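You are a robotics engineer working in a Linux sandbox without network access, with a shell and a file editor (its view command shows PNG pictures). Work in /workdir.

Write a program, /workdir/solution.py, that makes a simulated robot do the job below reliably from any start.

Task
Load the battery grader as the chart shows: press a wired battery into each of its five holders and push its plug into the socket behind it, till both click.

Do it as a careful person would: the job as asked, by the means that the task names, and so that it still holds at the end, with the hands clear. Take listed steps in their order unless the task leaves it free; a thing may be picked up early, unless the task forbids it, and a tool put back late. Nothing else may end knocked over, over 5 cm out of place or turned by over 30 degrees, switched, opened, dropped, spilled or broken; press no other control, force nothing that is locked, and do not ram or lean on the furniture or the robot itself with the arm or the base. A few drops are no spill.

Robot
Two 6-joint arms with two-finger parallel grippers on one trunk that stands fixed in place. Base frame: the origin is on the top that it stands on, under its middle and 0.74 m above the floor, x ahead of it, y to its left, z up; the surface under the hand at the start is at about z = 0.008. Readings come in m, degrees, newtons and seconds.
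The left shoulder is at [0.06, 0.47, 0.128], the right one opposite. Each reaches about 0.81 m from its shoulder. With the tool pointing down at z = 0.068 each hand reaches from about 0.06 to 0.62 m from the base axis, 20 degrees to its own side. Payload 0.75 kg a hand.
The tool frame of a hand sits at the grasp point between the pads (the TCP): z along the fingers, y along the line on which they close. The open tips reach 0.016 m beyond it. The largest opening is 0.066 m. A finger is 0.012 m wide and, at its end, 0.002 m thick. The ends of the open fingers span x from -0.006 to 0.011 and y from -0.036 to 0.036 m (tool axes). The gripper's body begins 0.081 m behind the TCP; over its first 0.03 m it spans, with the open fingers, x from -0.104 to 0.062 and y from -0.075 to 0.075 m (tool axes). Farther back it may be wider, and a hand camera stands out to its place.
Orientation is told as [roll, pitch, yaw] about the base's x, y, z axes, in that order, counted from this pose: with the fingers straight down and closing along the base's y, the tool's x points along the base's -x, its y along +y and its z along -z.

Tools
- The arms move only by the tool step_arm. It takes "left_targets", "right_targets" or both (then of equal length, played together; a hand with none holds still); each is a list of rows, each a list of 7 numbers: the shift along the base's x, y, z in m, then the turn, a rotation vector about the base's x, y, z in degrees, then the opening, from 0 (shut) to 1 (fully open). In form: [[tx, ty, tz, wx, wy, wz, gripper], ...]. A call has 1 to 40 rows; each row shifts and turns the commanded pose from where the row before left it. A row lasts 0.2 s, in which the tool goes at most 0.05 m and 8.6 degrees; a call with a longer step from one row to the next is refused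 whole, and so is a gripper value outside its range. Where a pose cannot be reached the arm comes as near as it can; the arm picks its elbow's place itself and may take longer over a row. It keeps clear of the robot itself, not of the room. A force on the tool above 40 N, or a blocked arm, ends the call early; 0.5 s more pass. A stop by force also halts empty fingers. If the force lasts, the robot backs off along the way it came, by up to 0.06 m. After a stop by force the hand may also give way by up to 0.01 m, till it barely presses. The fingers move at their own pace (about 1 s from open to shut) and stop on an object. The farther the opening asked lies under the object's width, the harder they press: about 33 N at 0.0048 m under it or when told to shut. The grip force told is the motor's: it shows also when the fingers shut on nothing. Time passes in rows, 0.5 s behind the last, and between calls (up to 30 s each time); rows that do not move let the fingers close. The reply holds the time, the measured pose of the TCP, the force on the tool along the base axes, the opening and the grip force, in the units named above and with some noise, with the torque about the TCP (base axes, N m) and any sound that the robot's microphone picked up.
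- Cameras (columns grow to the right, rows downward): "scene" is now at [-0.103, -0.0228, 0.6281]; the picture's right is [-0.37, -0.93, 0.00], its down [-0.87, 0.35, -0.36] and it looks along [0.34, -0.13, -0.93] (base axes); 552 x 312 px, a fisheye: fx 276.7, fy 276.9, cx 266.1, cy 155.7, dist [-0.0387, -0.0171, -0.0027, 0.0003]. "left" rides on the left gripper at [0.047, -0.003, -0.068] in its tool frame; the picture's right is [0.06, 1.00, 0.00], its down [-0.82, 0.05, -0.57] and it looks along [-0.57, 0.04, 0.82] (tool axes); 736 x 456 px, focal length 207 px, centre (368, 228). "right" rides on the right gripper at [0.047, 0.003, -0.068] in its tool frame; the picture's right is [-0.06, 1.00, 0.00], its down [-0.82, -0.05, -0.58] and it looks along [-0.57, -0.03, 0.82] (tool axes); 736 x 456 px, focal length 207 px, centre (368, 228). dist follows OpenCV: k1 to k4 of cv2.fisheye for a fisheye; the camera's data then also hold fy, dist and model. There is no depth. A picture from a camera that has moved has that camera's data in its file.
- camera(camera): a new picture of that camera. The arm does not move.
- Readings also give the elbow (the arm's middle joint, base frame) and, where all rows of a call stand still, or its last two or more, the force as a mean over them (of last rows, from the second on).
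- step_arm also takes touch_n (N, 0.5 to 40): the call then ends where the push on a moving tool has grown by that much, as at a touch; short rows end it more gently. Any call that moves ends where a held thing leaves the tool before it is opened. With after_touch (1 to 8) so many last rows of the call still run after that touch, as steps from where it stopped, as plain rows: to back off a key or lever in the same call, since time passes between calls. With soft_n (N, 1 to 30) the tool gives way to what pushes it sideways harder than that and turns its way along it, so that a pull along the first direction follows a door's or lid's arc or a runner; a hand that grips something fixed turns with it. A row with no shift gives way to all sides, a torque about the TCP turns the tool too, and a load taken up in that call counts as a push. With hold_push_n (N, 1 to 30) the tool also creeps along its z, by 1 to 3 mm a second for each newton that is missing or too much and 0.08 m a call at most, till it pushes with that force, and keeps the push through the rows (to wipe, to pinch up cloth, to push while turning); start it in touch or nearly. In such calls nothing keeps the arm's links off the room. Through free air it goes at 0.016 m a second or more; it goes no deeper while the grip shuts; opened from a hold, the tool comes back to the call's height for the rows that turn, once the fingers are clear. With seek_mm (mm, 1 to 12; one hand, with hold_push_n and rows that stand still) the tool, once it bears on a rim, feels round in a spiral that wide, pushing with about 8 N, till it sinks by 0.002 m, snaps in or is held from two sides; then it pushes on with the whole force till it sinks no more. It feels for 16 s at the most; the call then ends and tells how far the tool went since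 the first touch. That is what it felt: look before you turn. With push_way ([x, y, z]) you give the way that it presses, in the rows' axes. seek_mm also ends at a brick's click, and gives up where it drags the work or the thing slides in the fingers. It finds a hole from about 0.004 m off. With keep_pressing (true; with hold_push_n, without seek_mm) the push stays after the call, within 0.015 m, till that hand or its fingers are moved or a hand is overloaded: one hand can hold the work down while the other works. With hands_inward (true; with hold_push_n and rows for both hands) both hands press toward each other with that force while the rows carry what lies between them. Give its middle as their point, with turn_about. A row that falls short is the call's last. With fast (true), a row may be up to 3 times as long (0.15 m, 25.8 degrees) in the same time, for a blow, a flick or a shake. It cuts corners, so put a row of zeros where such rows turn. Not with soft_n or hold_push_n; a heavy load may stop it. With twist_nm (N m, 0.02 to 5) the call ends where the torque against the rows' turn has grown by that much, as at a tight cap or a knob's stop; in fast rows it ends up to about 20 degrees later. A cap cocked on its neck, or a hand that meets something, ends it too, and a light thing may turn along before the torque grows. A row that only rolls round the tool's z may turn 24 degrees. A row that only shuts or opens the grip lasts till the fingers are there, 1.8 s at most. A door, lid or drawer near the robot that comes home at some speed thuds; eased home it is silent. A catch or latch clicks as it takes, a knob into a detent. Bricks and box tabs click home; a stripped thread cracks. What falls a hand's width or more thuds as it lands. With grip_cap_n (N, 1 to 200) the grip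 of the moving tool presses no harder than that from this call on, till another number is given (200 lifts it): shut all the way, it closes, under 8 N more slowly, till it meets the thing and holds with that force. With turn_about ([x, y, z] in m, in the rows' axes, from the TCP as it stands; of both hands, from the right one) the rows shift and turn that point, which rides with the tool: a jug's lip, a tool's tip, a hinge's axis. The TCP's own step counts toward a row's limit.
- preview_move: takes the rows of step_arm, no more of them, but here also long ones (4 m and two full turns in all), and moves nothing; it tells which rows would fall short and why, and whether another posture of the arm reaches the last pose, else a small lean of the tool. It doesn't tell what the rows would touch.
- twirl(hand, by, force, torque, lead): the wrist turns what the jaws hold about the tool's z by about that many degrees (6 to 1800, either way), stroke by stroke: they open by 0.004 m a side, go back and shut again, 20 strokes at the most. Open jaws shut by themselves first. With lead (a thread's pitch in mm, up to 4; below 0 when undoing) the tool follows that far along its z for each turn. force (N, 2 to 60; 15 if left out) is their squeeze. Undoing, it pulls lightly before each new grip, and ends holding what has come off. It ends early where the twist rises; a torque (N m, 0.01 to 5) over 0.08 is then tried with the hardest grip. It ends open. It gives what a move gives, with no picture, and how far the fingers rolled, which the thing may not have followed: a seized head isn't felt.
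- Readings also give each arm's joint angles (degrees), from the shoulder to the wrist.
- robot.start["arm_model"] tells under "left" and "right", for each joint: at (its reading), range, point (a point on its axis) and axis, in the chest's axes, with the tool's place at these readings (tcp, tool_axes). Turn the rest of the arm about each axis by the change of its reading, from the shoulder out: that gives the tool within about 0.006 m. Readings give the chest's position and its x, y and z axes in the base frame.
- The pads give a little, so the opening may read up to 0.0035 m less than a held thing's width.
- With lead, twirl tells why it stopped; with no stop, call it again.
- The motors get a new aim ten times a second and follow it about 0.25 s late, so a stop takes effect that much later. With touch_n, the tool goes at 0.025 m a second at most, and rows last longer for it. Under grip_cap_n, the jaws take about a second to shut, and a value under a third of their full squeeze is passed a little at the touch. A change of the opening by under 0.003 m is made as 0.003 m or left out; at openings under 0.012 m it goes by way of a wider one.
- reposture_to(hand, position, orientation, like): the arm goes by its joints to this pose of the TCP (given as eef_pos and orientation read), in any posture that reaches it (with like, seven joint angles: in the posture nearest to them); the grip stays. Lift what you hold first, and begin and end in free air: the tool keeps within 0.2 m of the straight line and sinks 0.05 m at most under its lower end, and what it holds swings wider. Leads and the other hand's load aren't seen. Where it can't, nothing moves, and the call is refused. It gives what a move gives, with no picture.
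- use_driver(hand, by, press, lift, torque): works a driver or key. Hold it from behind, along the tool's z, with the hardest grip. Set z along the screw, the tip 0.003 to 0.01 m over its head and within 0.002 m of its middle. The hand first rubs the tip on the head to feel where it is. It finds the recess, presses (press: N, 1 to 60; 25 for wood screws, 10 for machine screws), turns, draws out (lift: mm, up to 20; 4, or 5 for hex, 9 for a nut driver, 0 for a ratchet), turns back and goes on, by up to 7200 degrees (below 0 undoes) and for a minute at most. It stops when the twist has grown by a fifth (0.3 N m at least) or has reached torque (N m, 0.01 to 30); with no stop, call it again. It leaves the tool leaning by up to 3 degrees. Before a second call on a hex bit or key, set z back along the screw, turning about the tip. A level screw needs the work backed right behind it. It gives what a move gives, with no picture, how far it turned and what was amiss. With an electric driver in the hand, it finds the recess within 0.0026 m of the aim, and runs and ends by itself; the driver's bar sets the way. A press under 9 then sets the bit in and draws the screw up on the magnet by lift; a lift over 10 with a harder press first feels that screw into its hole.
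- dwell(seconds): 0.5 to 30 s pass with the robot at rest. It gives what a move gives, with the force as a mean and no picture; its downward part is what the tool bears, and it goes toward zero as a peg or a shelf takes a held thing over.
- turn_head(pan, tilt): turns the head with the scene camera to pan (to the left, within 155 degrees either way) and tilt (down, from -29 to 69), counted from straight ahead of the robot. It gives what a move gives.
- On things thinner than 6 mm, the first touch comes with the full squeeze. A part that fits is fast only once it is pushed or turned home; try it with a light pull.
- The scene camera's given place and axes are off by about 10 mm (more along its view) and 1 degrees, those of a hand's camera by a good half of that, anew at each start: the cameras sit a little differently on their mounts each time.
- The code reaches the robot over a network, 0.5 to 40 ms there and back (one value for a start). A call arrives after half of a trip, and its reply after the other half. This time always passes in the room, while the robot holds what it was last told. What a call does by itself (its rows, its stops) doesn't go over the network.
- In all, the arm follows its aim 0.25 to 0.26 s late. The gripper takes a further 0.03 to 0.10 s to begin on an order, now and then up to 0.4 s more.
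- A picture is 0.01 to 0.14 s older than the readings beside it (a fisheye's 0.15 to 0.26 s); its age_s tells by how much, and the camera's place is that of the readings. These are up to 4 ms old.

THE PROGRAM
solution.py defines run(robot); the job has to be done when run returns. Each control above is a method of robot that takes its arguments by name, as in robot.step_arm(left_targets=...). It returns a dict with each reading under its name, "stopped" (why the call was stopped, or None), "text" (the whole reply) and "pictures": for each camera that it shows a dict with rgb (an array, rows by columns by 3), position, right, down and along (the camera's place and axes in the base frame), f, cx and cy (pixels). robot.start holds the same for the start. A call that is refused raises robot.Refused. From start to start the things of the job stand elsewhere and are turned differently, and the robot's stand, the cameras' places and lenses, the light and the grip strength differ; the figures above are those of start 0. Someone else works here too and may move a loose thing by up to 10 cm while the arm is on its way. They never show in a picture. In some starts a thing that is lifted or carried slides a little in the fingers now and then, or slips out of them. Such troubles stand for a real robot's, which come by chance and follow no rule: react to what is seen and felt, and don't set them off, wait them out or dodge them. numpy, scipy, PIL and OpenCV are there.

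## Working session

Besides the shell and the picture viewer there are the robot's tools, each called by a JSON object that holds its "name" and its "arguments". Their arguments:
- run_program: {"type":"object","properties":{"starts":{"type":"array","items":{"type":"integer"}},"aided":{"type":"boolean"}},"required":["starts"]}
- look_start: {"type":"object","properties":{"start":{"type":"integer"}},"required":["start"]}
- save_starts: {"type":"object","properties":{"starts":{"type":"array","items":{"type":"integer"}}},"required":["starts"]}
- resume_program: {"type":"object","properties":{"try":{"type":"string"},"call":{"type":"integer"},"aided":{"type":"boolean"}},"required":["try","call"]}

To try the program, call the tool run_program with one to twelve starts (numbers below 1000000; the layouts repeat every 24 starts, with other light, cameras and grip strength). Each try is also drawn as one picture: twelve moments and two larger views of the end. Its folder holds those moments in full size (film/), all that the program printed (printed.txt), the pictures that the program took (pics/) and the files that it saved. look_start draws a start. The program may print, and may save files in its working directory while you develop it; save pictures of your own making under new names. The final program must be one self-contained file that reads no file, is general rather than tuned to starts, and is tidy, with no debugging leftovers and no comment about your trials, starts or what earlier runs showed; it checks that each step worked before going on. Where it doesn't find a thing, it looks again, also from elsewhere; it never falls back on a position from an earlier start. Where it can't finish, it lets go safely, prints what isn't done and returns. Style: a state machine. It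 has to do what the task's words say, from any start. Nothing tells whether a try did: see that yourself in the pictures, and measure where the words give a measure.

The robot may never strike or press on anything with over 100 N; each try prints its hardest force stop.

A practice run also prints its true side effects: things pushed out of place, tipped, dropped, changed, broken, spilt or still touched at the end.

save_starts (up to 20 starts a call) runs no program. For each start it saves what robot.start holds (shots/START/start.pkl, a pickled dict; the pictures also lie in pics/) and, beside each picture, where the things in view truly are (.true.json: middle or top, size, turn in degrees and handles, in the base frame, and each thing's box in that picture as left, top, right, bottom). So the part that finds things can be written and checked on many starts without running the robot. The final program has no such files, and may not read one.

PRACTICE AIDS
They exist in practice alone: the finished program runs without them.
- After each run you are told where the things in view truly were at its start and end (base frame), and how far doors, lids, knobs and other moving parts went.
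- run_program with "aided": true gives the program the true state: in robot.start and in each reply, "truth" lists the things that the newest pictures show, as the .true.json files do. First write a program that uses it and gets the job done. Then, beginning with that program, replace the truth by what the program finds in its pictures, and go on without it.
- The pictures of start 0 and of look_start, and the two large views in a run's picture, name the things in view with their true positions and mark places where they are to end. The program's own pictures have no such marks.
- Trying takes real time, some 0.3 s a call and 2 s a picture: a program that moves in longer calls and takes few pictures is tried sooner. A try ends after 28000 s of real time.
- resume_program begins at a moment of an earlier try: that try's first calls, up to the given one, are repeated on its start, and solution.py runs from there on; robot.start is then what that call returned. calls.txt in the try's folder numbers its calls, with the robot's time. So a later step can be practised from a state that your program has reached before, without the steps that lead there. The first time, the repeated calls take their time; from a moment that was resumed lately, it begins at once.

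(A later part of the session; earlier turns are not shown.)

View /workdir/runs/110_start600012/film.png

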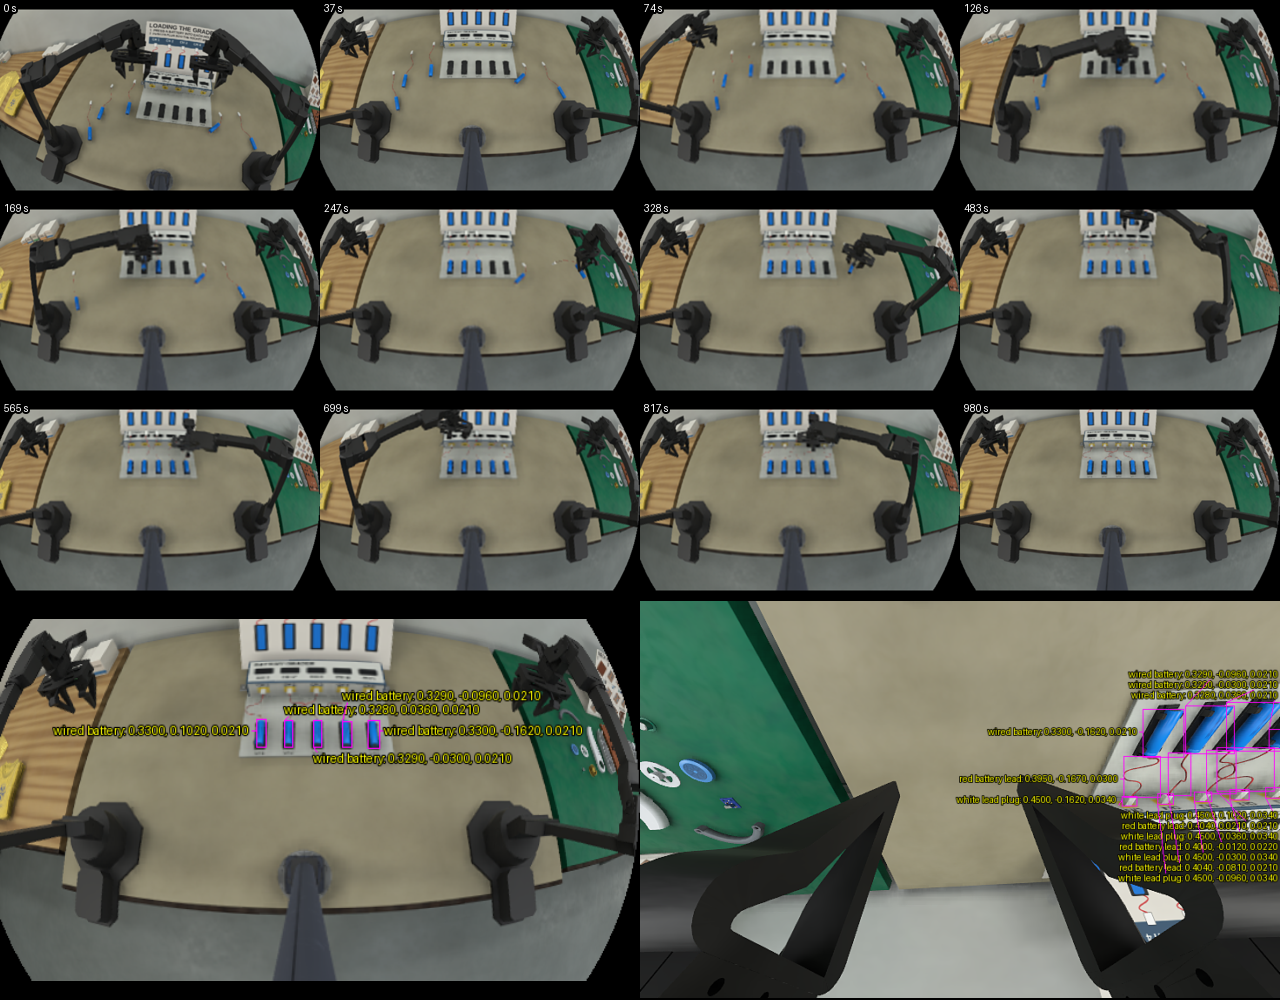

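{"name": "run_program", "arguments": {"starts": [600016,600017,600018,600019,600020,600021,600022,600023]}}

```text
start 600016: the program ran to its end; ended at 1114 s after 1039 calls; force stops 0; side effects: none; picture: runs/111_start600016/film.png
truly, at the start (base frame, m): red battery lead middle [0.248, 0.295, 0.003]; wired battery middle [0.153, 0.265, 0.009], turned -76.0 degrees; white lead plug middle [0.327, 0.308, 0.004], turned -76.0 degrees; red battery lead middle [0.454, 0.193, 0.003]; wired battery middle [0.372, 0.251, 0.009], turned -120.0 degrees; white lead plug middle [0.528, 0.161, 0.004], turned -120.0 degrees; red battery lead middle [0.284, 0.21, 0.006]; wired battery middle [0.235, 0.209, 0.009], turned 10.0 degrees; white lead plug middle [0.35, 0.161, 0.004], turned -116.0 degrees; red battery lead middle [0.331, -0.328, 0.003]; wired battery middle [0.231, -0.318, 0.009], turned -91.0 degrees; white lead plug middle [0.411, -0.32, 0.004], turned -91.0 degrees; red battery lead middle [0.332, -0.438, 0.003]; wired battery middle [0.232, -0.445, 0.009], turned -91.0 degrees; white lead plug middle [0.412, -0.449, 0.004], turned -91.0 degrees; loading chart middle [0.653, -0.101, 0.133], turned -90.0 degrees
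truly, at the end (base frame, m): red battery lead middle [0.402, 0.002, 0.021]; wired battery middle [0.33, -0.014, 0.021], turned -90.0 degrees; white lead plug middle [0.45, -0.014, 0.034], turned -90.0 degrees; red battery lead middle [0.406, -0.094, 0.021]; wired battery middle [0.331, -0.08, 0.021], turned -90.0 degrees; white lead plug middle [0.45, -0.08, 0.034], turned -90.0 degrees; red battery lead middle [0.396, 0.047, 0.022]; wired battery middle [0.331, 0.052, 0.022], turned 90.0 degrees; white lead plug middle [0.45, 0.052, 0.034], turned -90.0 degrees; red battery lead middle [0.401, -0.164, 0.022]; wired battery middle [0.329, -0.146, 0.021], turned -90.0 degrees; white lead plug middle [0.45, -0.146, 0.034], turned -91.0 degrees; red battery lead middle [0.404, -0.197, 0.021]; wired battery middle [0.329, -0.212, 0.021], turned -90.0 degrees; white lead plug middle [0.45, -0.212, 0.034], turned -90.0 degrees

start 600017: the program ran to its end; ended at 864 s after 809 calls; force stops 0; side effects: none; picture: runs/111_start600017/film.png
truly, at the start (base frame, m): red battery lead middle [0.23, 0.396, 0.003]; wired battery middle [0.151, 0.334, 0.009], turned -56.0 degrees; white lead plug middle [0.3, 0.435, 0.004], turned -56.0 degrees; red battery lead middle [0.302, 0.229, 0.003]; wired battery middle [0.208, 0.264, 0.009], turned -115.0 degrees; white lead plug middle [0.37, 0.188, 0.004], turned -115.0 degrees; red battery lead middle [0.356, 0.278, 0.022]; wired battery middle [0.28, 0.289, 0.009], turned -102.0 degrees; white lead plug middle [0.41, 0.289, 0.004], turned -98.0 degrees; red battery lead middle [0.28, -0.309, 0.003]; wired battery middle [0.18, -0.314, 0.009], turned -82.0 degrees; white lead plug middle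 [0.358, -0.288, 0.004], turned -82.0 degrees; red battery lead middle [0.409, -0.415, 0.003]; wired battery middle [0.309, -0.413, 0.009], turned -96.0 degrees; white lead plug middle [0.488, -0.432, 0.004], turned -96.0 degrees; loading chart middle [0.671, 0.082, 0.133], turned -91.0 degrees
truly, at the end (base frame, m): red battery lead middle [0.402, 0.051, 0.021]; wired battery middle [0.33, 0.036, 0.021], turned -90.0 degrees; white lead plug middle [0.45, 0.036, 0.034], turned -90.0 degrees; red battery lead middle [0.401, -0.013, 0.023]; wired battery middle [0.33, -0.03, 0.021], turned -90.0 degrees; white lead plug middle [0.45, -0.03, 0.034], turned -90.0 degrees; red battery lead middle [0.395, 0.091, 0.041]; wired battery middle [0.33, 0.102, 0.021], turned -90.0 degrees; white lead plug middle [0.45, 0.102, 0.034], turned -90.0 degrees; red battery lead middle [0.401, -0.114, 0.022]; wired battery middle [0.33, -0.096, 0.021], turned -90.0 degrees; white lead plug middle [0.45, -0.096, 0.034], turned -90.0 degrees; red battery lead middle [0.406, -0.148, 0.022]; wired battery middle [0.331, -0.162, 0.021], turned -90.0 degrees; white lead plug middle [0.45, -0.162, 0.034], turned -90.0 degrees
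PICK_PLUG: the fingers do not have it by its sides

start 600018: the program ran to its end; ended at 832 s after 783 calls; force stops 0; side effects: none; picture: runs/111_start600018/film.png
truly, at the start (base frame, m): red battery lead middle [0.262, 0.335, 0.003]; wired battery middle [0.17, 0.297, 0.009], turned -72.0 degrees; white lead plug middle [0.34, 0.353, 0.004], turned -72.0 degrees; red battery lead middle [0.364, 0.223, 0.003]; wired battery middle [0.271, 0.259, 0.009], turned -106.0 degrees; white lead plug middle [0.444, 0.211, 0.004], turned -106.0 degrees; red battery lead middle [0.368, 0.23, 0.004]; wired battery middle [0.286, 0.172, 0.009], turned -59.0 degrees; white lead plug middle [0.441, 0.264, 0.004], turned -59.0 degrees; red battery lead middle [0.206, -0.335, 0.003]; wired battery middle [0.107, -0.317, 0.009], turned -95.0 degrees; white lead plug middle [0.286, -0.332, 0.004], turned -95.0 degrees; red battery lead middle [0.355, -0.434, 0.003]; wired battery middle [0.258, -0.459, 0.009], turned -80.0 degrees; white lead plug middle [0.435, -0.429, 0.004], turned -80.0 degrees; loading chart middle [0.614, -0.143, 0.133], turned -92.0 degrees
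truly, at the end (base frame, m): red battery lead middle [0.352, 0.068, 0.021]; wired battery middle [0.28, 0.052, 0.021], turned -90.0 degrees; white lead plug middle [0.4, 0.052, 0.034], turned -89.0 degrees; red battery lead middle [0.355, -0.029, 0.021]; wired battery middle [0.28, -0.014, 0.021], turned -90.0 degrees; white lead plug middle [0.4, -0.014, 0.034], turned -90.0 degrees; red battery lead middle [0.352, -0.063, 0.022]; wired battery middle [0.281, -0.08, 0.021], turned -90.0 degrees; white lead plug middle [0.4, -0.08, 0.034], turned -90.0 degrees; red battery lead middle [0.35, -0.164, 0.024]; wired battery middle [0.279, -0.146, 0.021], turned -90.0 degrees; white lead plug middle [0.4, -0.146, 0.034], turned -90.0 degrees; red battery lead middle [0.356, -0.198, 0.021]; wired battery middle [0.28, -0.212, 0.021], turned -90.0 degrees; white lead plug middle [0.4, -0.212, 0.034], turned -90.0 degrees

start 600019: the program ran to its end; ended at 794 s after 751 calls; force stops 0; side effects: none; picture: runs/111_start600019/film.png
truly, at the start (base frame, m): red battery lead middle [0.414, 0.378, 0.003]; wired battery middle [0.322, 0.339, 0.009], turned -71.0 degrees; white lead plug middle [0.491, 0.398, 0.004], turned -71.0 degrees; red battery lead middle [0.315, 0.269, 0.003]; wired battery middle [0.215, 0.273, 0.009], turned -87.0 degrees; white lead plug middle [0.394, 0.283, 0.004], turned -87.0 degrees; red battery lead middle [0.336, 0.162, 0.003]; wired battery middle [0.242, 0.129, 0.009], turned -75.0 degrees; white lead plug middle [0.415, 0.174, 0.004], turned -75.0 degrees; red battery lead middle [0.188, -0.323, 0.003]; wired battery middle [0.092, -0.295, 0.009], turned -101.0 degrees; white lead plug middle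 [0.268, -0.329, 0.004], turned -101.0 degrees; red battery lead middle [0.359, -0.356, 0.003]; wired battery middle [0.276, -0.412, 0.009], turned -61.0 degrees; white lead plug middle [0.433, -0.325, 0.004], turned -61.0 degrees; loading chart middle [0.61, -0.071, 0.133], turned -90.0 degrees
truly, at the end (base frame, m): red battery lead middle [0.352, 0.068, 0.021]; wired battery middle [0.28, 0.052, 0.021], turned -90.0 degrees; white lead plug middle [0.4, 0.052, 0.034], turned -90.0 degrees; red battery lead middle [0.354, -0.028, 0.021]; wired battery middle [0.279, -0.014, 0.021], turned -90.0 degrees; white lead plug middle [0.399, -0.014, 0.034], turned -93.0 degrees; red battery lead middle [0.352, -0.063, 0.022]; wired battery middle [0.281, -0.08, 0.021], turned -90.0 degrees; white lead plug middle [0.4, -0.08, 0.034], turned -90.0 degrees; red battery lead middle [0.352, -0.164, 0.022]; wired battery middle [0.281, -0.146, 0.021], turned -90.0 degrees; white lead plug middle [0.4, -0.146, 0.034], turned -90.0 degrees; red battery lead middle [0.354, -0.197, 0.021]; wired battery middle [0.279, -0.212, 0.021], turned -90.0 degrees; white lead plug middle [0.4, -0.212, 0.034], turned -90.0 degrees

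start 600020: the program ran to its end; ended at 1510 s after 1490 calls; force stops 0; side effects: none; picture: runs/111_start600020/film.png
truly, at the start (base frame, m): red battery lead middle [0.405, 0.294, 0.003]; wired battery middle [0.306, 0.309, 0.009], turned -103.0 degrees; white lead plug middle [0.481, 0.27, 0.004], turned -103.0 degrees; red battery lead middle [0.202, 0.114, 0.003]; wired battery middle [0.102, 0.12, 0.009], turned -88.0 degrees; white lead plug middle [0.281, 0.126, 0.004], turned -88.0 degrees; red battery lead middle [0.298, 0.242, 0.003]; wired battery middle [0.23, 0.239, 0.009], turned -120.0 degrees; white lead plug middle [0.36, 0.238, 0.004], turned -86.0 degrees; red battery lead middle [0.348, -0.39, 0.003]; wired battery middle [0.251, -0.367, 0.009], turned -98.0 degrees; white lead plug middle [0.428, -0.392, 0.004], turned -98.0 degrees; red battery lead middle [0.28, -0.382, 0.008]; wired battery middle [0.186, -0.386, 0.009], turned -122.0 degrees; white lead plug middle [0.359, -0.357, 0.004], turned -89.0 degrees; loading chart middle [0.614, -0.073, 0.133], turned -89.0 degrees
truly, at the end (base frame, m): red battery lead middle [0.352, 0.068, 0.021]; wired battery middle [0.28, 0.052, 0.021], turned -90.0 degrees; white lead plug middle [0.4, 0.052, 0.034], turned -90.0 degrees; red battery lead middle [0.372, -0.025, 0.04]; wired battery middle [0.279, -0.014, 0.021], turned -90.0 degrees; white lead plug middle [0.437, -0.014, 0.083], turned -88.0 degrees; red battery lead middle [0.361, 0.104, 0.044]; wired battery middle [0.283, 0.123, 0.01], turned 89.0 degrees; white lead plug middle [0.426, 0.078, 0.07], turned 67.0 degrees; red battery lead middle [0.353, -0.163, 0.021]; wired battery middle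 [0.28, -0.146, 0.021], turned -90.0 degrees; white lead plug middle [0.4, -0.146, 0.034], turned -91.0 degrees; red battery lead middle [0.35, -0.199, 0.027]; wired battery middle [0.28, -0.212, 0.021], turned -90.0 degrees; white lead plug middle [0.4, -0.212, 0.034], turned -90.0 degrees; lanyard box middle [0.65, 0.66, 0.038], turned -92.0 degrees
PRESS_CELL: the battery did not click into its holder
FETCH: there is no room for the fingers at the lead
FETCH: there is no room for the fingers at the lead
FETCH: there is no room for the fingers at the lead
FETCH: there is no room for the fingers at the lead
FETCH: there is no room for the fingers at the lead
FETCH: there is no room for the fingers at the lead
FETCH: there is no room for the fingers at the lead
FETCH: there is no room for the fingers at the lead
FETCH: there is no room for the fingers at the lead
FETCH: there is no room for the fingers at the lead
FETCH: there is no room for the fingers at the lead
FETCH: there is no room for the fingers at the lead
FETCH: there is no room for the fingers at the lead
FETCH: there is no room for the fingers at the lead
FETCH: there is no room for the fingers at the lead
FETCH: there is no room for the fingers at the lead
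PRESS_CELL: the battery did not click into its holder
PRESS_CELL: the battery did not click into its holder
PRESS_CELL: the battery did not click into its holder
CHECK_CELL: the battery has left its holder
Not done: CH 1 has no battery.
Not done: CH 3 has no battery.

start 600021: the program ran to its end; ended at 952 s after 882 calls; force stops 0; side effects: none; picture: runs/111_start600021/film.png
truly, at the start (base frame, m): red battery lead middle [0.039, 0.303, 0.003]; wired battery middle [-0.055, 0.268, 0.009], turned -74.0 degrees; white lead plug middle [0.118, 0.318, 0.004], turned -74.0 degrees; red battery lead middle [0.113, 0.309, 0.003]; wired battery middle [0.02, 0.347, 0.009], turned -107.0 degrees; white lead plug middle [0.192, 0.296, 0.004], turned -107.0 degrees; wired battery middle [-0.016, 0.163, 0.009], turned -72.0 degrees; white lead plug middle [0.154, 0.218, 0.004], turned -72.0 degrees; wired battery middle [-0.02, -0.171, 0.009], turned -114.0 degrees; white lead plug middle [0.145, -0.243, 0.004], turned -114.0 degrees; red battery lead middle [0.126, -0.265, 0.003]; wired battery middle [0.027, -0.26, 0.009], turned -88.0 degrees; white lead plug middle [0.206, -0.255, 0.004], turned -88.0 degrees; loading chart middle [0.453, -0.012, 0.133], turned -90.0 degrees
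truly, at the end (base frame, m): red battery lead middle [0.202, 0.02, 0.023]; wired battery middle [0.131, 0.036, 0.021], turned 90.0 degrees; white lead plug middle [0.25, 0.036, 0.034], turned 90.0 degrees; red battery lead middle [0.201, 0.121, 0.029]; wired battery middle [0.131, 0.102, 0.021], turned 90.0 degrees; white lead plug middle [0.25, 0.102, 0.034], turned 90.0 degrees; red battery lead middle [0.202, -0.013, 0.023]; wired battery middle [0.131, -0.03, 0.021], turned -90.0 degrees; white lead plug middle [0.25, -0.03, 0.034], turned -90.0 degrees; red battery lead middle [0.201, -0.114, 0.023]; wired battery middle [0.131, -0.096, 0.021], turned -90.0 degrees; white lead plug middle [0.25, -0.096, 0.034], turned -90.0 degrees; red battery lead middle [0.202, -0.178, 0.021]; wired battery middle [0.13, -0.162, 0.021], turned -90.0 degrees; white lead plug middle [0.25, -0.162, 0.034], turned -90.0 degrees; lanyard box middle [0.5, 0.71, 0.038], turned -92.0 degrees
TOUCH_PANEL: the fingers hold the plug too near to its nose

start 600022: the program ran to its end; ended at 787 s after 726 calls; force stops 0; side effects: none; picture: runs/111_start600022/film.png
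truly, at the start (base frame, m): red battery lead middle [0.292, 0.378, 0.003]; wired battery middle [0.193, 0.387, 0.009], turned -99.0 degrees; white lead plug middle [0.37, 0.358, 0.004], turned -99.0 degrees; red battery lead middle [0.391, 0.299, 0.003]; wired battery middle [0.293, 0.279, 0.009], turned -73.0 degrees; white lead plug middle [0.464, 0.331, 0.004], turned -73.0 degrees; red battery lead middle [0.254, 0.195, 0.003]; wired battery middle [0.16, 0.161, 0.009], turned -75.0 degrees; white lead plug middle [0.333, 0.207, 0.004], turned -75.0 degrees; red battery lead middle [0.294, -0.312, 0.003]; wired battery middle [0.194, -0.315, 0.009], turned -83.0 degrees; white lead plug middle [0.372, -0.293, 0.004], turned -83.0 degrees; red battery lead middle [0.354, -0.291, 0.007]; wired battery middle [0.28, -0.306, 0.011], turned -48.0 degrees; white lead plug middle [0.41, -0.309, 0.004], turned -60.0 degrees; loading chart middle [0.658, -0.048, 0.133], turned -91.0 degrees
truly, at the end (base frame, m): red battery lead middle [0.401, 0.118, 0.022]; wired battery middle [0.329, 0.102, 0.021], turned -90.0 degrees; white lead plug middle [0.45, 0.102, 0.034], turned -90.0 degrees; red battery lead middle [0.405, 0.021, 0.021]; wired battery middle [0.33, 0.036, 0.021], turned -90.0 degrees; white lead plug middle [0.45, 0.036, 0.034], turned -90.0 degrees; red battery lead middle [0.4, -0.013, 0.023]; wired battery middle [0.329, -0.03, 0.021], turned -90.0 degrees; white lead plug middle [0.45, -0.03, 0.034], turned -90.0 degrees; red battery lead middle [0.401, -0.114, 0.021]; wired battery middle [0.329, -0.096, 0.021], turned -90.0 degrees; white lead plug middle [0.45, -0.096, 0.034], turned -90.0 degrees; red battery lead middle [0.406, -0.152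, 0.024]; wired battery middle [0.329, -0.162, 0.021], turned -90.0 degrees; white lead plug middle [0.45, -0.162, 0.034], turned -90.0 degrees

start 600023: the program ran to its end; ended at 863 s after 830 calls; force stops 0; side effects: none; picture: runs/111_start600023/film.png
truly, at the start (base frame, m): red battery lead middle [0.484, 0.322, 0.003]; wired battery middle [0.385, 0.34, 0.009], turned -104.0 degrees; red battery lead middle [0.418, 0.192, 0.004]; wired battery middle [0.321, 0.219, 0.009], turned -110.0 degrees; white lead plug middle [0.489, 0.156, 0.004], turned -110.0 degrees; red battery lead middle [0.471, 0.211, 0.003]; wired battery middle [0.387, 0.156, 0.009], turned -62.0 degrees; white lead plug middle [0.545, 0.241, 0.004], turned -62.0 degrees; red battery lead middle [0.294, -0.286, 0.003]; wired battery middle [0.197, -0.261, 0.009], turned -99.0 degrees; white lead plug middle [0.374, -0.289, 0.004], turned -99.0 degrees; red battery lead middle [0.364, -0.429, 0.003]; wired battery middle [0.264, -0.433, 0.009], turned -92.0 degrees; white lead plug middle [0.443, -0.441, 0.004], turned -92.0 degrees; loading chart middle [0.655, -0.092, 0.133], turned -89.0 degrees
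truly, at the end (base frame, m): red battery lead middle [0.4, 0.002, 0.022]; wired battery middle [0.329, -0.014, 0.021], turned -90.0 degrees; white lead plug middle [0.449, -0.014, 0.034], turned -90.0 degrees; red battery lead middle [0.4, 0.068, 0.03]; wired battery middle [0.33, 0.052, 0.021], turned -90.0 degrees; white lead plug middle [0.45, 0.052, 0.034], turned -90.0 degrees; red battery lead middle [0.401, -0.064, 0.021]; wired battery middle [0.329, -0.08, 0.021], turned -90.0 degrees; white lead plug middle [0.45, -0.08, 0.034], turned -90.0 degrees; red battery lead middle [0.401, -0.164, 0.023]; wired battery middle [0.33, -0.146, 0.021], turned -90.0 degrees; white lead plug middle [0.45, -0.146, 0.034], turned -90.0 degrees; red battery lead middle [0.405, -0.198, 0.022]; wired battery middle [0.329, -0.212, 0.021], turned -90.0 degrees; white lead plug middle [0.45, -0.212, 0.034], turned -90.0 degrees
```

View /workdir/runs/111_start600020/film.png

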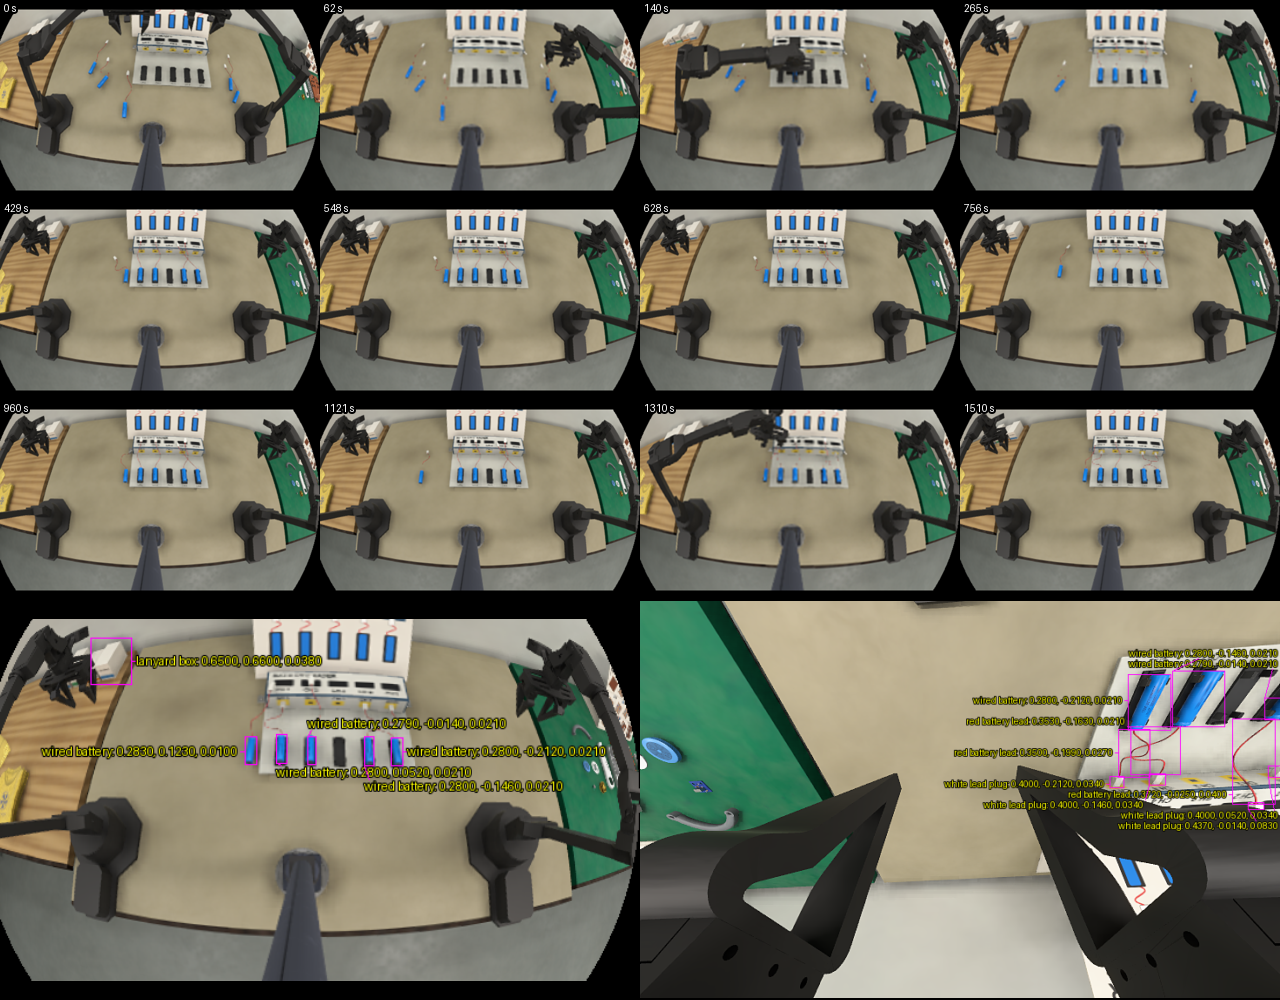

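```bash
cd /workdir && ls runs/111_start600020 && ls runs/111_start600020/pics | head -40 && head -60 runs/111_start600020/calls.txt | cut -c1-170; wc -l src/*.py
```

```text
calls.txt
film
film.png
pics
printed.txt
solution.py
000_left.json
000_left.png
000_right.json
000_right.png
000_scene.json
000_scene.png
005_scene.json
005_scene.png
007_left.json
007_left.png
010_left.json
010_left.png
012_left.json
012_left.png
014_left.json
014_left.png
017_left.json
017_left.png
019_left.json
019_left.png
024_right.json
024_right.png
027_right.json
027_right.png
029_right.json
029_right.png
031_right.json
031_right.png
036_scene.json
036_scene.png
039_right.json
039_right.png
043_right.json
043_right.png
046_right.json
046_right.png
049_right.json
049_right.png
052_right.json
052_right.png
1 3.0 s step_arm
2 5.7 s step_arm
3 6.8 s turn_head
4 6.8 s camera
5 10.2 s step_arm
6 10.2 s camera
7 12.1 s step_arm
8 12.1 s camera
9 14.1 s step_arm
10 14.2 s camera
11 16.8 s step_arm
12 16.9 s camera
13 18.8 s step_arm
14 18.9 s camera
15 21.0 s step_arm
16 21.0 s camera
17 22.6 s step_arm
18 25.8 s step_arm
19 28.3 s step_arm
20 28.3 s camera
21 31.1 s step_arm
22 31.1 s camera
23 33.1 s step_arm
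24 33.1 s camera
25 35.3 s step_arm
26 35.3 s camera
27 36.9 s step_arm
28 39.6 s step_arm
29 40.6 s turn_head
30 40.7 s camera
31 42.4 s preview_move
32 44.1 s step_arm
33 44.1 s camera
34 44.2 s preview_move
35 45.7 s step_arm
36 45.8 s camera
37 45.8 s preview_move
38 47.1 s step_arm
39 47.2 s camera
40 47.2 s preview_move
41 48.6 s step_arm
42 48.6 s camera
43 48.6 s preview_move
44 50.0 s step_arm
45 50.0 s camera
46 51.6 s preview_move
47 53.6 s step_arm
48 53.6 s camera
49 53.7 s preview_move
50 55.2 s step_arm
51 55.2 s camera
52 55.3 s preview_move
53 56.6 s step_arm
54 56.6 s camera
55 56.7 s preview_move
56 58.0 s step_arm
57 58.1 s camera
58 58.1 s preview_move
59 59.5 s step_arm
60 59.5 s camera
   192 src/a_head.py
   289 src/b_vision.py
   119 src/b_wlead.py
   174 src/b_xplug.py
   456 src/c_arm.py
   908 src/e_job.py
  2138 total
```

```bash
cd /workdir && cat src/a_head.py src/b_vision.py
```

```text
"""Load the battery grader: a battery into each holder, its plug into the socket behind.

Lengths are in metres and angles in radians unless a name says otherwise. "World" is the
grader's frame: its origin lies on the bench under the middle holder, x points to the sockets.
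"""
import re
from collections import Counter
from contextlib import suppress
from enum import Enum
from itertools import product

import cv2
import numpy as np
from scipy import ndimage
from scipy.spatial.transform import Rotation

DEG = np.pi / 180
MM = 0.001
AHEAD, DOWN = np.array([1.0, 0, 0]), np.array([0, 0, -1.0])
GRID = np.indices((5, 5, 5)).reshape(3, -1).T - 2.0

# The grader.
CHANNEL_Y = 0.066 * np.arange(2, -3, -1)
GRADER_X, GRADER_HALF_Y = (-0.057, 0.205), 0.179
PLATE_Z = 0.008
HOLDER_HALF = (0.0378, 0.0138)
HOLDER_Z = 0.011
PANEL_X = 0.1247
SOCKET_Z = 0.0335
TOP_Z = 0.059
MARK_HALF = (0.01365, 0.0101)
HOLE_HALF = (0.0048, 0.0029)

# A wired battery. The x axes of battery and plug point away from the battery's free end.
CELL_HALF = 0.0325
CELL_R = 0.009
LEAD_LENGTH = 0.144
PLUG_BODY = np.array([(0, -6, -4), (17, 6, 4)]) * MM
PLUG_NOSE = np.array([(17, -4.3, -2.4), (24, 4.3, 2.4)]) * MM
NOSE_TIP = PLUG_NOSE[1] * (1, 0, 0)
ROOT_CORNER = np.array([0, 2.5, 0.5]) * MM

# The gripper, in the tool frame: the middle of the fingers' end edges, their largest opening,
# sections through a finger (z, least and greatest x, thickness), and corners of the body.
TIP = np.array([0.0035, 0.0, 0.016])
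FULL_OPENING = 0.066
FINGER_SECTIONS = np.array([(16, -1.4, 8.5, 2), (-50, -27, 27, 29), (-81, -20, 20, 28)]) * MM
BODY_CORNERS = np.array([(30, 80, -78), (-30, 80, -78), (30, 80, -110),
                         (62, 15, -58), (-104, 25, -85), (-104, 25, -130)]) * MM


# ---------------------------------------------------------------------------- geometry

def rot(vector):
    """Rotation matrix of a rotation vector."""
    return cv2.Rodrigues(np.asarray(vector, float))[0]


def rotvec(matrix):
    return Rotation.from_matrix(matrix[:3, :3]).as_rotvec()


def pose(turn=None, place=(0, 0, 0)):
    out = np.eye(4)
    if turn is not None:
        out[:3, :3] = turn
    out[:3, 3] = place
    return out


def inv(frame):
    return pose(frame[:3, :3].T, -frame[:3, :3].T @ frame[:3, 3])


def apply(frame, points):
    return np.asarray(points, float) @ frame[:3, :3].T + frame[:3, 3]


def shifted(frame, x=0.0, y=0.0, z=0.0):
    return pose(frame[:3, :3], frame[:3, 3] + (x, y, z))


def nudged(frame, step):
    """The frame turned about its origin by step[:3] and shifted by step[3:], in outer axes."""
    return pose(rot(step[:3]) @ frame[:3, :3], frame[:3, 3] + step[3:])


def between(start, end):
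    """The step that nudges start into end."""
    return np.r_[rotvec(end[:3, :3] @ start[:3, :3].T), end[:3, 3] - start[:3, 3]]


def flat_pose(place, yaw):
    return pose(rot((0, 0, yaw)), place)


def pointing(place, way):
    """The pose at place whose x axis runs along way, and whose y axis is level."""
    side = unit(np.cross((0, 0, 1), way))
    return pose(np.stack([unit(way), side, np.cross(unit(way), side)], axis=1), place)


def pitched(frame, angle):
    """The frame with its x axis raised by that angle."""
    return frame @ pose(rot((0, -angle, 0)))


def rolled(frame, angle):
    return frame @ pose(rot((angle, 0, 0)))


def reversed_pose(frame):
    return frame @ flat_pose((0, 0, 0), np.pi)


def twist(plug):
    """How far a plug is rolled from lying flat, either side up."""
    return wrap(2 * np.arctan2(plug[2, 1], plug[2, 2])) / 2


def heading(frame):
    return np.arctan2(frame[1, 0], frame[0, 0])


def wrap(angle):
    return (angle + np.pi) % (2 * np.pi) - np.pi


def unit(vectors):
    return vectors / np.maximum(np.linalg.norm(vectors, axis=-1, keepdims=True), 1e-12)


def tip_pose(place, yaw=0.0, tilt=0.0, roll=0.0):
    """Tool pose with the fingertips at place, facing along yaw, the fingers tilted forward."""
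    turn = rot((0, 0, yaw)) @ rot((roll, 0, 0)) @ rot((0, -tilt, 0)) @ np.diag([-1.0, 1.0, -1.0])
    return pose(turn, np.asarray(place, float) - turn @ TIP)


def tool_angles(tool):
    """Yaw, tilt and roll of a tool pose, as tip_pose takes them."""
    yaw, roll, pitch = Rotation.from_matrix(tool[:3, :3] * (-1, 1, -1)).as_euler("ZXY")
    return np.array([yaw, -pitch, roll])


def drawn_back(tool, gap):
    return tool @ pose(None, (0, 0, -gap))


def distance(a, b):
    """How far apart two poses are, seen from above."""
    return np.linalg.norm(a[:2, 3] - b[:2, 3])


def gaps_between(points, others):
    """How far each of the points is from the nearest of the others."""
    return np.linalg.norm(points[:, None] - others, axis=2).min(axis=1)


def seat_pose(channel):
    """The pose of a battery that is home."""
    return flat_pose((0, CHANNEL_Y[channel], HOLDER_Z + CELL_R), 0)


def socket_pose(channel):
    """The pose of a plug that is home."""
    return flat_pose((PANEL_X - PLUG_BODY[1, 0], CHANNEL_Y[channel], SOCKET_Z), 0)


def ground(points, margin=0.0):
    """The height of the bench or of the loaded grader under world points, its parts grown by a margin."""
    x, y = points[..., 0], np.abs(points[..., 1])
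    grader = (x > GRADER_X[0] - margin) & (x < GRADER_X[1] + margin) & (y < GRADER_HALF_Y + margin)
    off_channel = np.abs(y[..., None] - CHANNEL_Y).min(axis=-1)
    holder = (np.abs(x) < HOLDER_HALF[0] + margin) & (off_channel < HOLDER_HALF[1] + margin)
    return grader * np.select([x > PANEL_X - margin, holder], [TOP_Z, HOLDER_Z + 2 * CELL_R], PLATE_Z)


def sinking(points):
    """How deep the lowest of some points of a thing lies in the bench or the grader."""
    return np.maximum(np.max(ground(points, -5 * MM) - points[..., 2], axis=-1), 0)


def is_clear(tool, opening, plugged=()):
    """Whether the gripper keeps off the bench, the grader and the plugs of these channels."""
    rings = np.array([[(x, opening / 2 + y, z) for x in (low, high) for y in (0, thick)]
                      for z, low, high, thick in FINGER_SECTIONS])
    parts = np.vstack(rings[:2]), np.vstack(rings[1:]), BODY_CORNERS
    half = np.vstack([np.linspace(*part[np.array(np.triu_indices(len(part), 1))], 16).reshape(-1, 3) for part in parts])
    points = apply(tool, np.vstack([half, half * (1, -1, 1)]))
    offsets = (apply(inv(socket_pose(channel)), points) - (0.007, 0, -0.01) for channel in plugged)
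    on_plug = any(np.all(np.abs(offset) < (0.012, 0.008, 0.016), axis=1).any() for offset in offsets)
    return not on_plug and bool(np.all(points[:, 2] > ground(points, 2.5 * MM) - 0.6 * MM))


# ---------------------------------------------------------------------------- pictures

class View:
    """A picture with its lens, and the colour layers that the edge fits use."""

    def __init__(self, picture):
        self.rgb = np.asarray(picture["rgb"])
        self.focal = np.array([picture["f"], picture.get("fy", picture["f"])])
        self.centre = np.array([picture["cx"], picture["cy"]]) - 0.5
        self.fisheye = picture.get("dist") if picture.get("model") == "fisheye" else None
        axes = np.stack([picture[name] for name in ("right", "down", "along")], axis=1)
        self.told = pose(Rotation.from_matrix(axes).as_matrix(), picture["position"])
        self.camera = None
        self.cover = np.zeros(self.rgb.shape[:2], bool)
        self.smooth = cv2.GaussianBlur(self.rgb.astype(np.float32), (0, 0), 0.7)

    def pixels(self, points):
        """Where points of the camera's frame show in the picture."""
        flat = points[..., :2] / np.maximum(points[..., 2:], 1e-4)
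        if self.fisheye is not None:
            radius = np.maximum(np.linalg.norm(flat, axis=-1, keepdims=True), 1e-9)
            angle = np.arctan(radius)
            bend = 1 + sum(k * angle ** (2 * i + 2) for i, k in enumerate(self.fisheye))
            flat = flat * angle * bend / radius
        return flat * self.focal + self.centre

    def colours(self, pixels):
        """The colours at a grid of pixel positions; black outside of the picture."""
        grid = np.clip(pixels, -9, 9999).astype(np.float32)
        return cv2.remap(self.smooth, grid[..., 0], grid[..., 1], cv2.INTER_LINEAR)

    def contains(self, pixels, margin=3):
        size = np.array(self.rgb.shape[1::-1])
        return np.all((pixels > margin) & (pixels < size - 1 - margin), axis=-1)

    def shows(self, points):
        """Which world points lie in the picture and not behind the fingers."""
        pixels = self.pixels(apply(inv(self.camera), points))
        inside = self.contains(pixels)
        columns, rows = np.moveaxis((pixels * inside[..., None]).astype(int), -1, 0)
        return inside & ~self.cover[rows, columns]

    def plan(self, middle, half, height, step):
        """The level plane at that height as seen from above, and the place of each pixel."""
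        xs, ys = (m + np.arange(-h, h + step / 2, step) for m, h in zip(middle, half))
        places = np.stack(np.meshgrid(xs, ys, indexing="ij"), axis=-1)
        points = np.dstack([places, np.full(places.shape[:2], height)])
        return self.colours(self.pixels(apply(inv(self.camera), points))), places


def grey(rgb):
    return rgb.mean(axis=-1)


def blueness(rgb):
    return (rgb[..., 2] - rgb[..., 0]) / (grey(rgb) + 20)


def yellowness(rgb):
    return ((rgb[..., 0] + rgb[..., 1]) / 2 - rgb[..., 2]) / (grey(rgb) + 20)


def redness(rgb):
    return (rgb[..., 0] - rgb[..., 1]) / (grey(rgb) + 20)


# Kinds of edges: colour weights that rise outward, and a test of the colours inside and outside.
DARK, YELLOW, BLUE, WHITE, SHADED_YELLOW = range(5)
EDGE_WEIGHTS = np.array([[1 / 3, 1 / 3, 1 / 3], [-0.5, -0.5, 1], [1, 0, -1], [-0.2, -0.3, -0.5], [-0.5, -0.5, 1]])
EDGE_TESTS = (
    lambda inside, outside: (grey(inside) < 0.7 * grey(outside)) & (blueness(inside) < 0.35),
    lambda inside, outside: (yellowness(inside) > 0.4) & (grey(outside) > 0.7 * grey(inside)),
    lambda inside, outside: (blueness(inside) > 0.4) & (blueness(outside) < 0.6 * blueness(inside)),
    lambda inside, outside: grey(inside) > grey(outside) + 4,
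    lambda inside, outside: ((yellowness(inside) > np.maximum(yellowness(outside), 0.12) + 0.15)
                             & (grey(outside) > 0.6 * grey(inside))),
)


def sampled(segments):
    """Edge points with direction, outward side and kind, from (from, to, outward, kind, count)."""
    rows = [np.r_[np.add(a, t * np.subtract(b, a)), np.subtract(b, a), outward, kind]
            for a, b, outward, kind, count in segments for t in (np.arange(count) + 0.5) / count]
    return np.array(rows)


def find_edges(view, edges, seen, reach):
    """Look across each edge point for its edge: which were found, where, and the normals."""
    points = apply(seen, edges[:, :3])
    here = view.pixels(points)
    along, outward = (view.pixels(points + 1e-4 * unit(edges[:, i:i + 3]) @ seen[:3, :3].T) - here
                      for i in (3, 6))
    along = unit(along)
    normal = along[:, ::-1] * (1, -1)
    normal *= np.where(np.sum(normal * outward, axis=1) < 0, -1, 1)[:, None]
    kind = edges[:, 9].astype(int)
    offsets = np.arange(-reach - 2.5, reach + 2.6, 0.5)
    line = here[:, None] + normal[:, None] * offsets[:, None]
    strips = [view.colours(line + side * along[:, None]) for side in (-1, 0, 1)]
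    colours = sum(strips) / 3
    level = np.einsum("nkc,nc->nk", colours, EDGE_WEIGHTS[kind])
    rise = level[:, 2:] - level[:, :-2]
    before, peak, after = rise[:, 3:-5], rise[:, 4:-4], rise[:, 5:-3]
    crosswise = np.einsum("nkc,nc->nk", strips[2] - strips[0], EDGE_WEIGHTS[kind])[:, 5:-5] / 2
    good = (peak >= before) & (peak > after) & (peak > 2.5) & (np.abs(crosswise) < 0.6 * peak + 1)
    for index, test in enumerate(EDGE_TESTS):
        rows = kind == index
        good[rows] &= test(colours[rows, 1:-9], colours[rows, 9:-1])
    best = np.argmax(good * peak / (1 + (offsets[5:-5] / reach) ** 2), axis=1)
    pick = np.arange(len(best)), best
    bend = np.minimum(before[pick] - 2 * peak[pick] + after[pick], -1e-6)
    offset = offsets[5:-5][best] + np.clip(0.25 * (before[pick] - after[pick]) / bend, -0.5, 0.5)
    found = good[pick] & (points[:, 2] > 0.015) & view.contains(here, reach / 2 + 3)
    return found, here + normal * offset[:, None], normal


class Fit:
    """A model laid onto its edges in a picture.

    The model's frame is given in a reference frame, in which the camera stands at `camera`.
    `spread` holds the doubt of the guess, as standard deviations of a nudge in the model's axes.
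    """

    def __init__(self, view, outline, camera, guess, spread, reaches, pivot=(0, 0, 0)):
        start = inv(camera) @ guess
        prior = np.diag(1 / np.square(spread))
        step = np.zeros(6)
        for reach in reaches:
            seen = start @ self._motion(step, pivot)
            edges = outline(inv(seen)[:3, 3])
            found, target, normal = find_edges(view, edges, seen, reach)
            points, target, normal = edges[found, :3], target[found], normal[found]
            scale = max(reach / 5, 0.4)
            for _ in range(4):
                seen = start @ self._motion(step, pivot)
                local = apply(seen, points)
                miss = np.sum((view.pixels(local) - target) * normal, axis=1)
                lateral = normal * view.focal / local[:, 2:]
                depth = -np.sum(lateral * local[:, :2], axis=1) / local[:, 2]
                slope = np.c_[lateral, depth] @ seen[:3, :3]
                jacobian = np.c_[np.cross(points - pivot, slope), slope]
                weight = 1 / (1 + (miss / scale) ** 2) / (1.5 * scale) ** 2
                self.information = jacobian.T @ (jacobian * weight[:, None]) + prior
                step -= np.linalg.solve(self.information, jacobian.T @ (weight * miss) + prior @ step)
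        self.step = step
        self.pose = guess @ self._motion(step, pivot)
        self.matched = edges[found][np.abs(miss) < 0.8]
        self.count = len(self.matched)

    @staticmethod
    def _motion(step, pivot):
        turn = rot(step[:3])
        return pose(turn, pivot + step[3:] - turn @ pivot)


def grader_outline(eye):
    """The outlines of the holders' bases, of the sockets' yellow marks and of their holes."""
    half_x, half_y = HOLDER_HALF
    segments = []
    for y in CHANNEL_Y:
        for side in (1, -1):
            edge = y + side * half_y
            z = PLATE_Z if side * (eye[1] - edge) > 0 else HOLDER_Z
            segments.append(((-0.018, edge, z), (0.018, edge, z), (0, side, 0), DARK, 7))
            end = side * half_x
            if side * (eye[0] - end) > 0:
                segments.append(((end, y - 0.011, PLATE_Z), (end, y + 0.011, PLATE_Z), (side, 0, 0), DARK, 6))
            for (wide, high), kind, count in ((MARK_HALF, YELLOW, 5), (HOLE_HALF, DARK, 2)):
                for sense in (np.array([0, 1, 0]), np.array([0, 0, 1])):
                    middle = np.array([PANEL_X, y, SOCKET_Z]) + side * sense * (0, wide, high)
                    run = 0.75 * (1 - sense) * (0, wide, high)
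                    segments.append((middle - run, middle + run, side * sense, kind, count))
    return sampled(segments)


def finger_lines(width):
    """For each finger at that opening, in the tool frame: its inner, end and outer edge."""
    lines = np.array([[(-1.4, -0.2, 16.2), (-13.0, 3.0, -14.3)], [(-1.4, -0.2, 16.2), (8.5, -0.2, 16.0)],
                      [(8.5, 1.4, 16.0), (12.9, 9.9, -4.2)]]) * MM + (0, width / 2, 0)
    return lines, lines * (1, -1, 1)


def finger_outline(width):
    segments = []
    for side, lines in zip((1, -1), finger_lines(width)):
        for (a, b), outward, count in zip(lines, ((0, -side, 0), (0, -side, 0), (1, side, 0)), (12, 6, 10)):
            segments.append((a + 0.12 * (b - a), b - 0.12 * (b - a), outward, DARK, count))
    edges = sampled(segments)
    return lambda eye: edges


def finger_cover(view, mount, width):
    """The part of a hand's picture that its own fingers hide."""
    cover = np.zeros(view.rgb.shape[:2], np.uint8)
    for lines in finger_lines(width):
        inner, _, outer = view.pixels(apply(inv(mount), lines))
        far = [line[0] + 2000 * unit(line[1] - line[0]) for line in (inner, outer)]
        cv2.fillConvexPoly(cover, np.round([far[0], inner[0], outer[0], far[1]]).astype(np.int32), 1)
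    return cv2.dilate(cover, np.ones((5, 5), np.uint8)) > 0


def cell_outline(eye):
    """The outline of a battery as seen from eye."""
    toward = np.arctan2(eye[2], eye[1])
    spread = np.arccos(min(CELL_R / np.hypot(eye[1], eye[2]), 0.99))
    axis = np.array([1.0, 0, 0])
    segments = []
    for side in (1, -1):
        angle = toward + side * spread
        out = np.array([0, np.cos(angle), np.sin(angle)])
        segments.append((CELL_R * out - 0.029 * axis, CELL_R * out + 0.029 * axis, out, BLUE, 20))
        facing = side * eye[0] > CELL_HALF
        for angle in toward + np.pi * facing + np.linspace(-1, 1, 9):
            out = np.array([0, np.cos(angle), np.sin(angle)])
            rim = (CELL_R - 0.0003) * out + side * (CELL_HALF - 0.0003) * axis
            run = 1e-4 * np.cross(axis, out)
            segments.append((rim - run, rim + run, out if facing else side * axis, BLUE, 1))
    return sampled(segments)


def blobs(mask, places):
    """Middle, direction, length and width of each patch of a plan's mask."""
    labels, _ = ndimage.label(mask)
    found = []
    for index, box in enumerate(ndimage.find_objects(labels)):
        points = places[box][labels[box] == index + 1]
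        if len(points) > 12:
            values, vectors = np.linalg.eigh(np.cov(points.T))
            width, length = np.sqrt(12 * np.maximum(values, 0))
            found.append((points.mean(axis=0), np.arctan2(vectors[1, 1], vectors[0, 1]), length, width))
    return found


def find_cells(view, middle, half, step, height=CELL_R):
    """Level poses of the batteries that show around a place, each either way round."""
    rgb, places = view.plan(middle, half, height, step)
    blue = np.clip((blueness(rgb) - 0.3) / 0.3, 0, 1) * (rgb[..., 2] > 0.9 * rgb[..., 1])
    count = int(0.045 / step)
    offsets = (np.indices((2 * count + 1,) * 2).transpose(1, 2, 0) - count) * step
    yaws = np.arange(-90, 90, 6) * DEG
    kernels = []
    for yaw in yaws:
        along, across = np.abs(offsets @ rot((0, 0, yaw))[:2, :2]).transpose(2, 0, 1)
        inside = (along < 0.03) & (across < 0.007)
        around = (along < 0.043) & (across < 0.018) & ((along > 0.036) | (across > 0.012))
        kernels.append(inside / inside.sum() - 0.7 * around / around.sum())
    cells = []
    while len(cells) < 8:
        scores = np.array([cv2.filter2D(blue, -1, kernel) for kernel in kernels])
        turn, *peak = np.unravel_index(np.argmax(scores), scores.shape)
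        if scores.max() < 0.5:
            break
        cells.append(flat_pose((*places[tuple(peak)], height), yaws[turn]))
        along, across = np.abs((places - cells[-1][:2, 3]) @ cells[-1][:2, :2]).transpose(2, 0, 1)
        blue[(along < 0.036) & (across < 0.01)] = 0
    return cells


def find_holder_row(view, middle, half):
    """Middle, yaw and apparent scale of the row of five holders in view.camera's frame, or None."""
    rgb, places = view.plan(middle, half, HOLDER_Z, 1.5 * MM)
    level = grey(rgb)
    dark = (level > 0) & (level < 0.55 * ndimage.maximum_filter(ndimage.uniform_filter(level, 5), 25))
    spots = np.array([b[0] for b in blobs(dark & (blueness(rgb) < 0.35), places)
                      if 0.06 < b[2] < 0.105 and 0.02 < b[3] < 0.048]).reshape(-1, 2)
    best = None
    for first in spots:
        for last in spots:
            span = first - last
            scale = np.linalg.norm(span) / np.ptp(CHANNEL_Y)
            if not 0.85 < scale < 1.18 or span[1] < 2 * abs(span[0]):
                continue
            row = last + np.linspace(0, 1, 5)[:, None] * span
            miss = np.linalg.norm(row[:, None] - spots, axis=2).min(axis=1).max()
            beside = view.colours(view.pixels(apply(inv(view.camera), np.c_[
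                row - (0.05 * scale, 0), np.full(5, PLATE_Z)])[None]))
            if miss < 0.008 and np.median(grey(beside)) > 50 and (best is None or row[2, 0] < best[0][0]):
                best = row[2], np.arctan2(-span[0], span[1]), scale
    return best


def righted(camera, row):
    """The camera's world pose that puts a row of holders, seen from `camera`, where it belongs."""
    middle, yaw, scale = row
    world = inv(flat_pose((*middle, HOLDER_Z), yaw)) @ camera
    return pose(world[:3, :3], world[:3, 3] / scale + (0, 0, HOLDER_Z))
```

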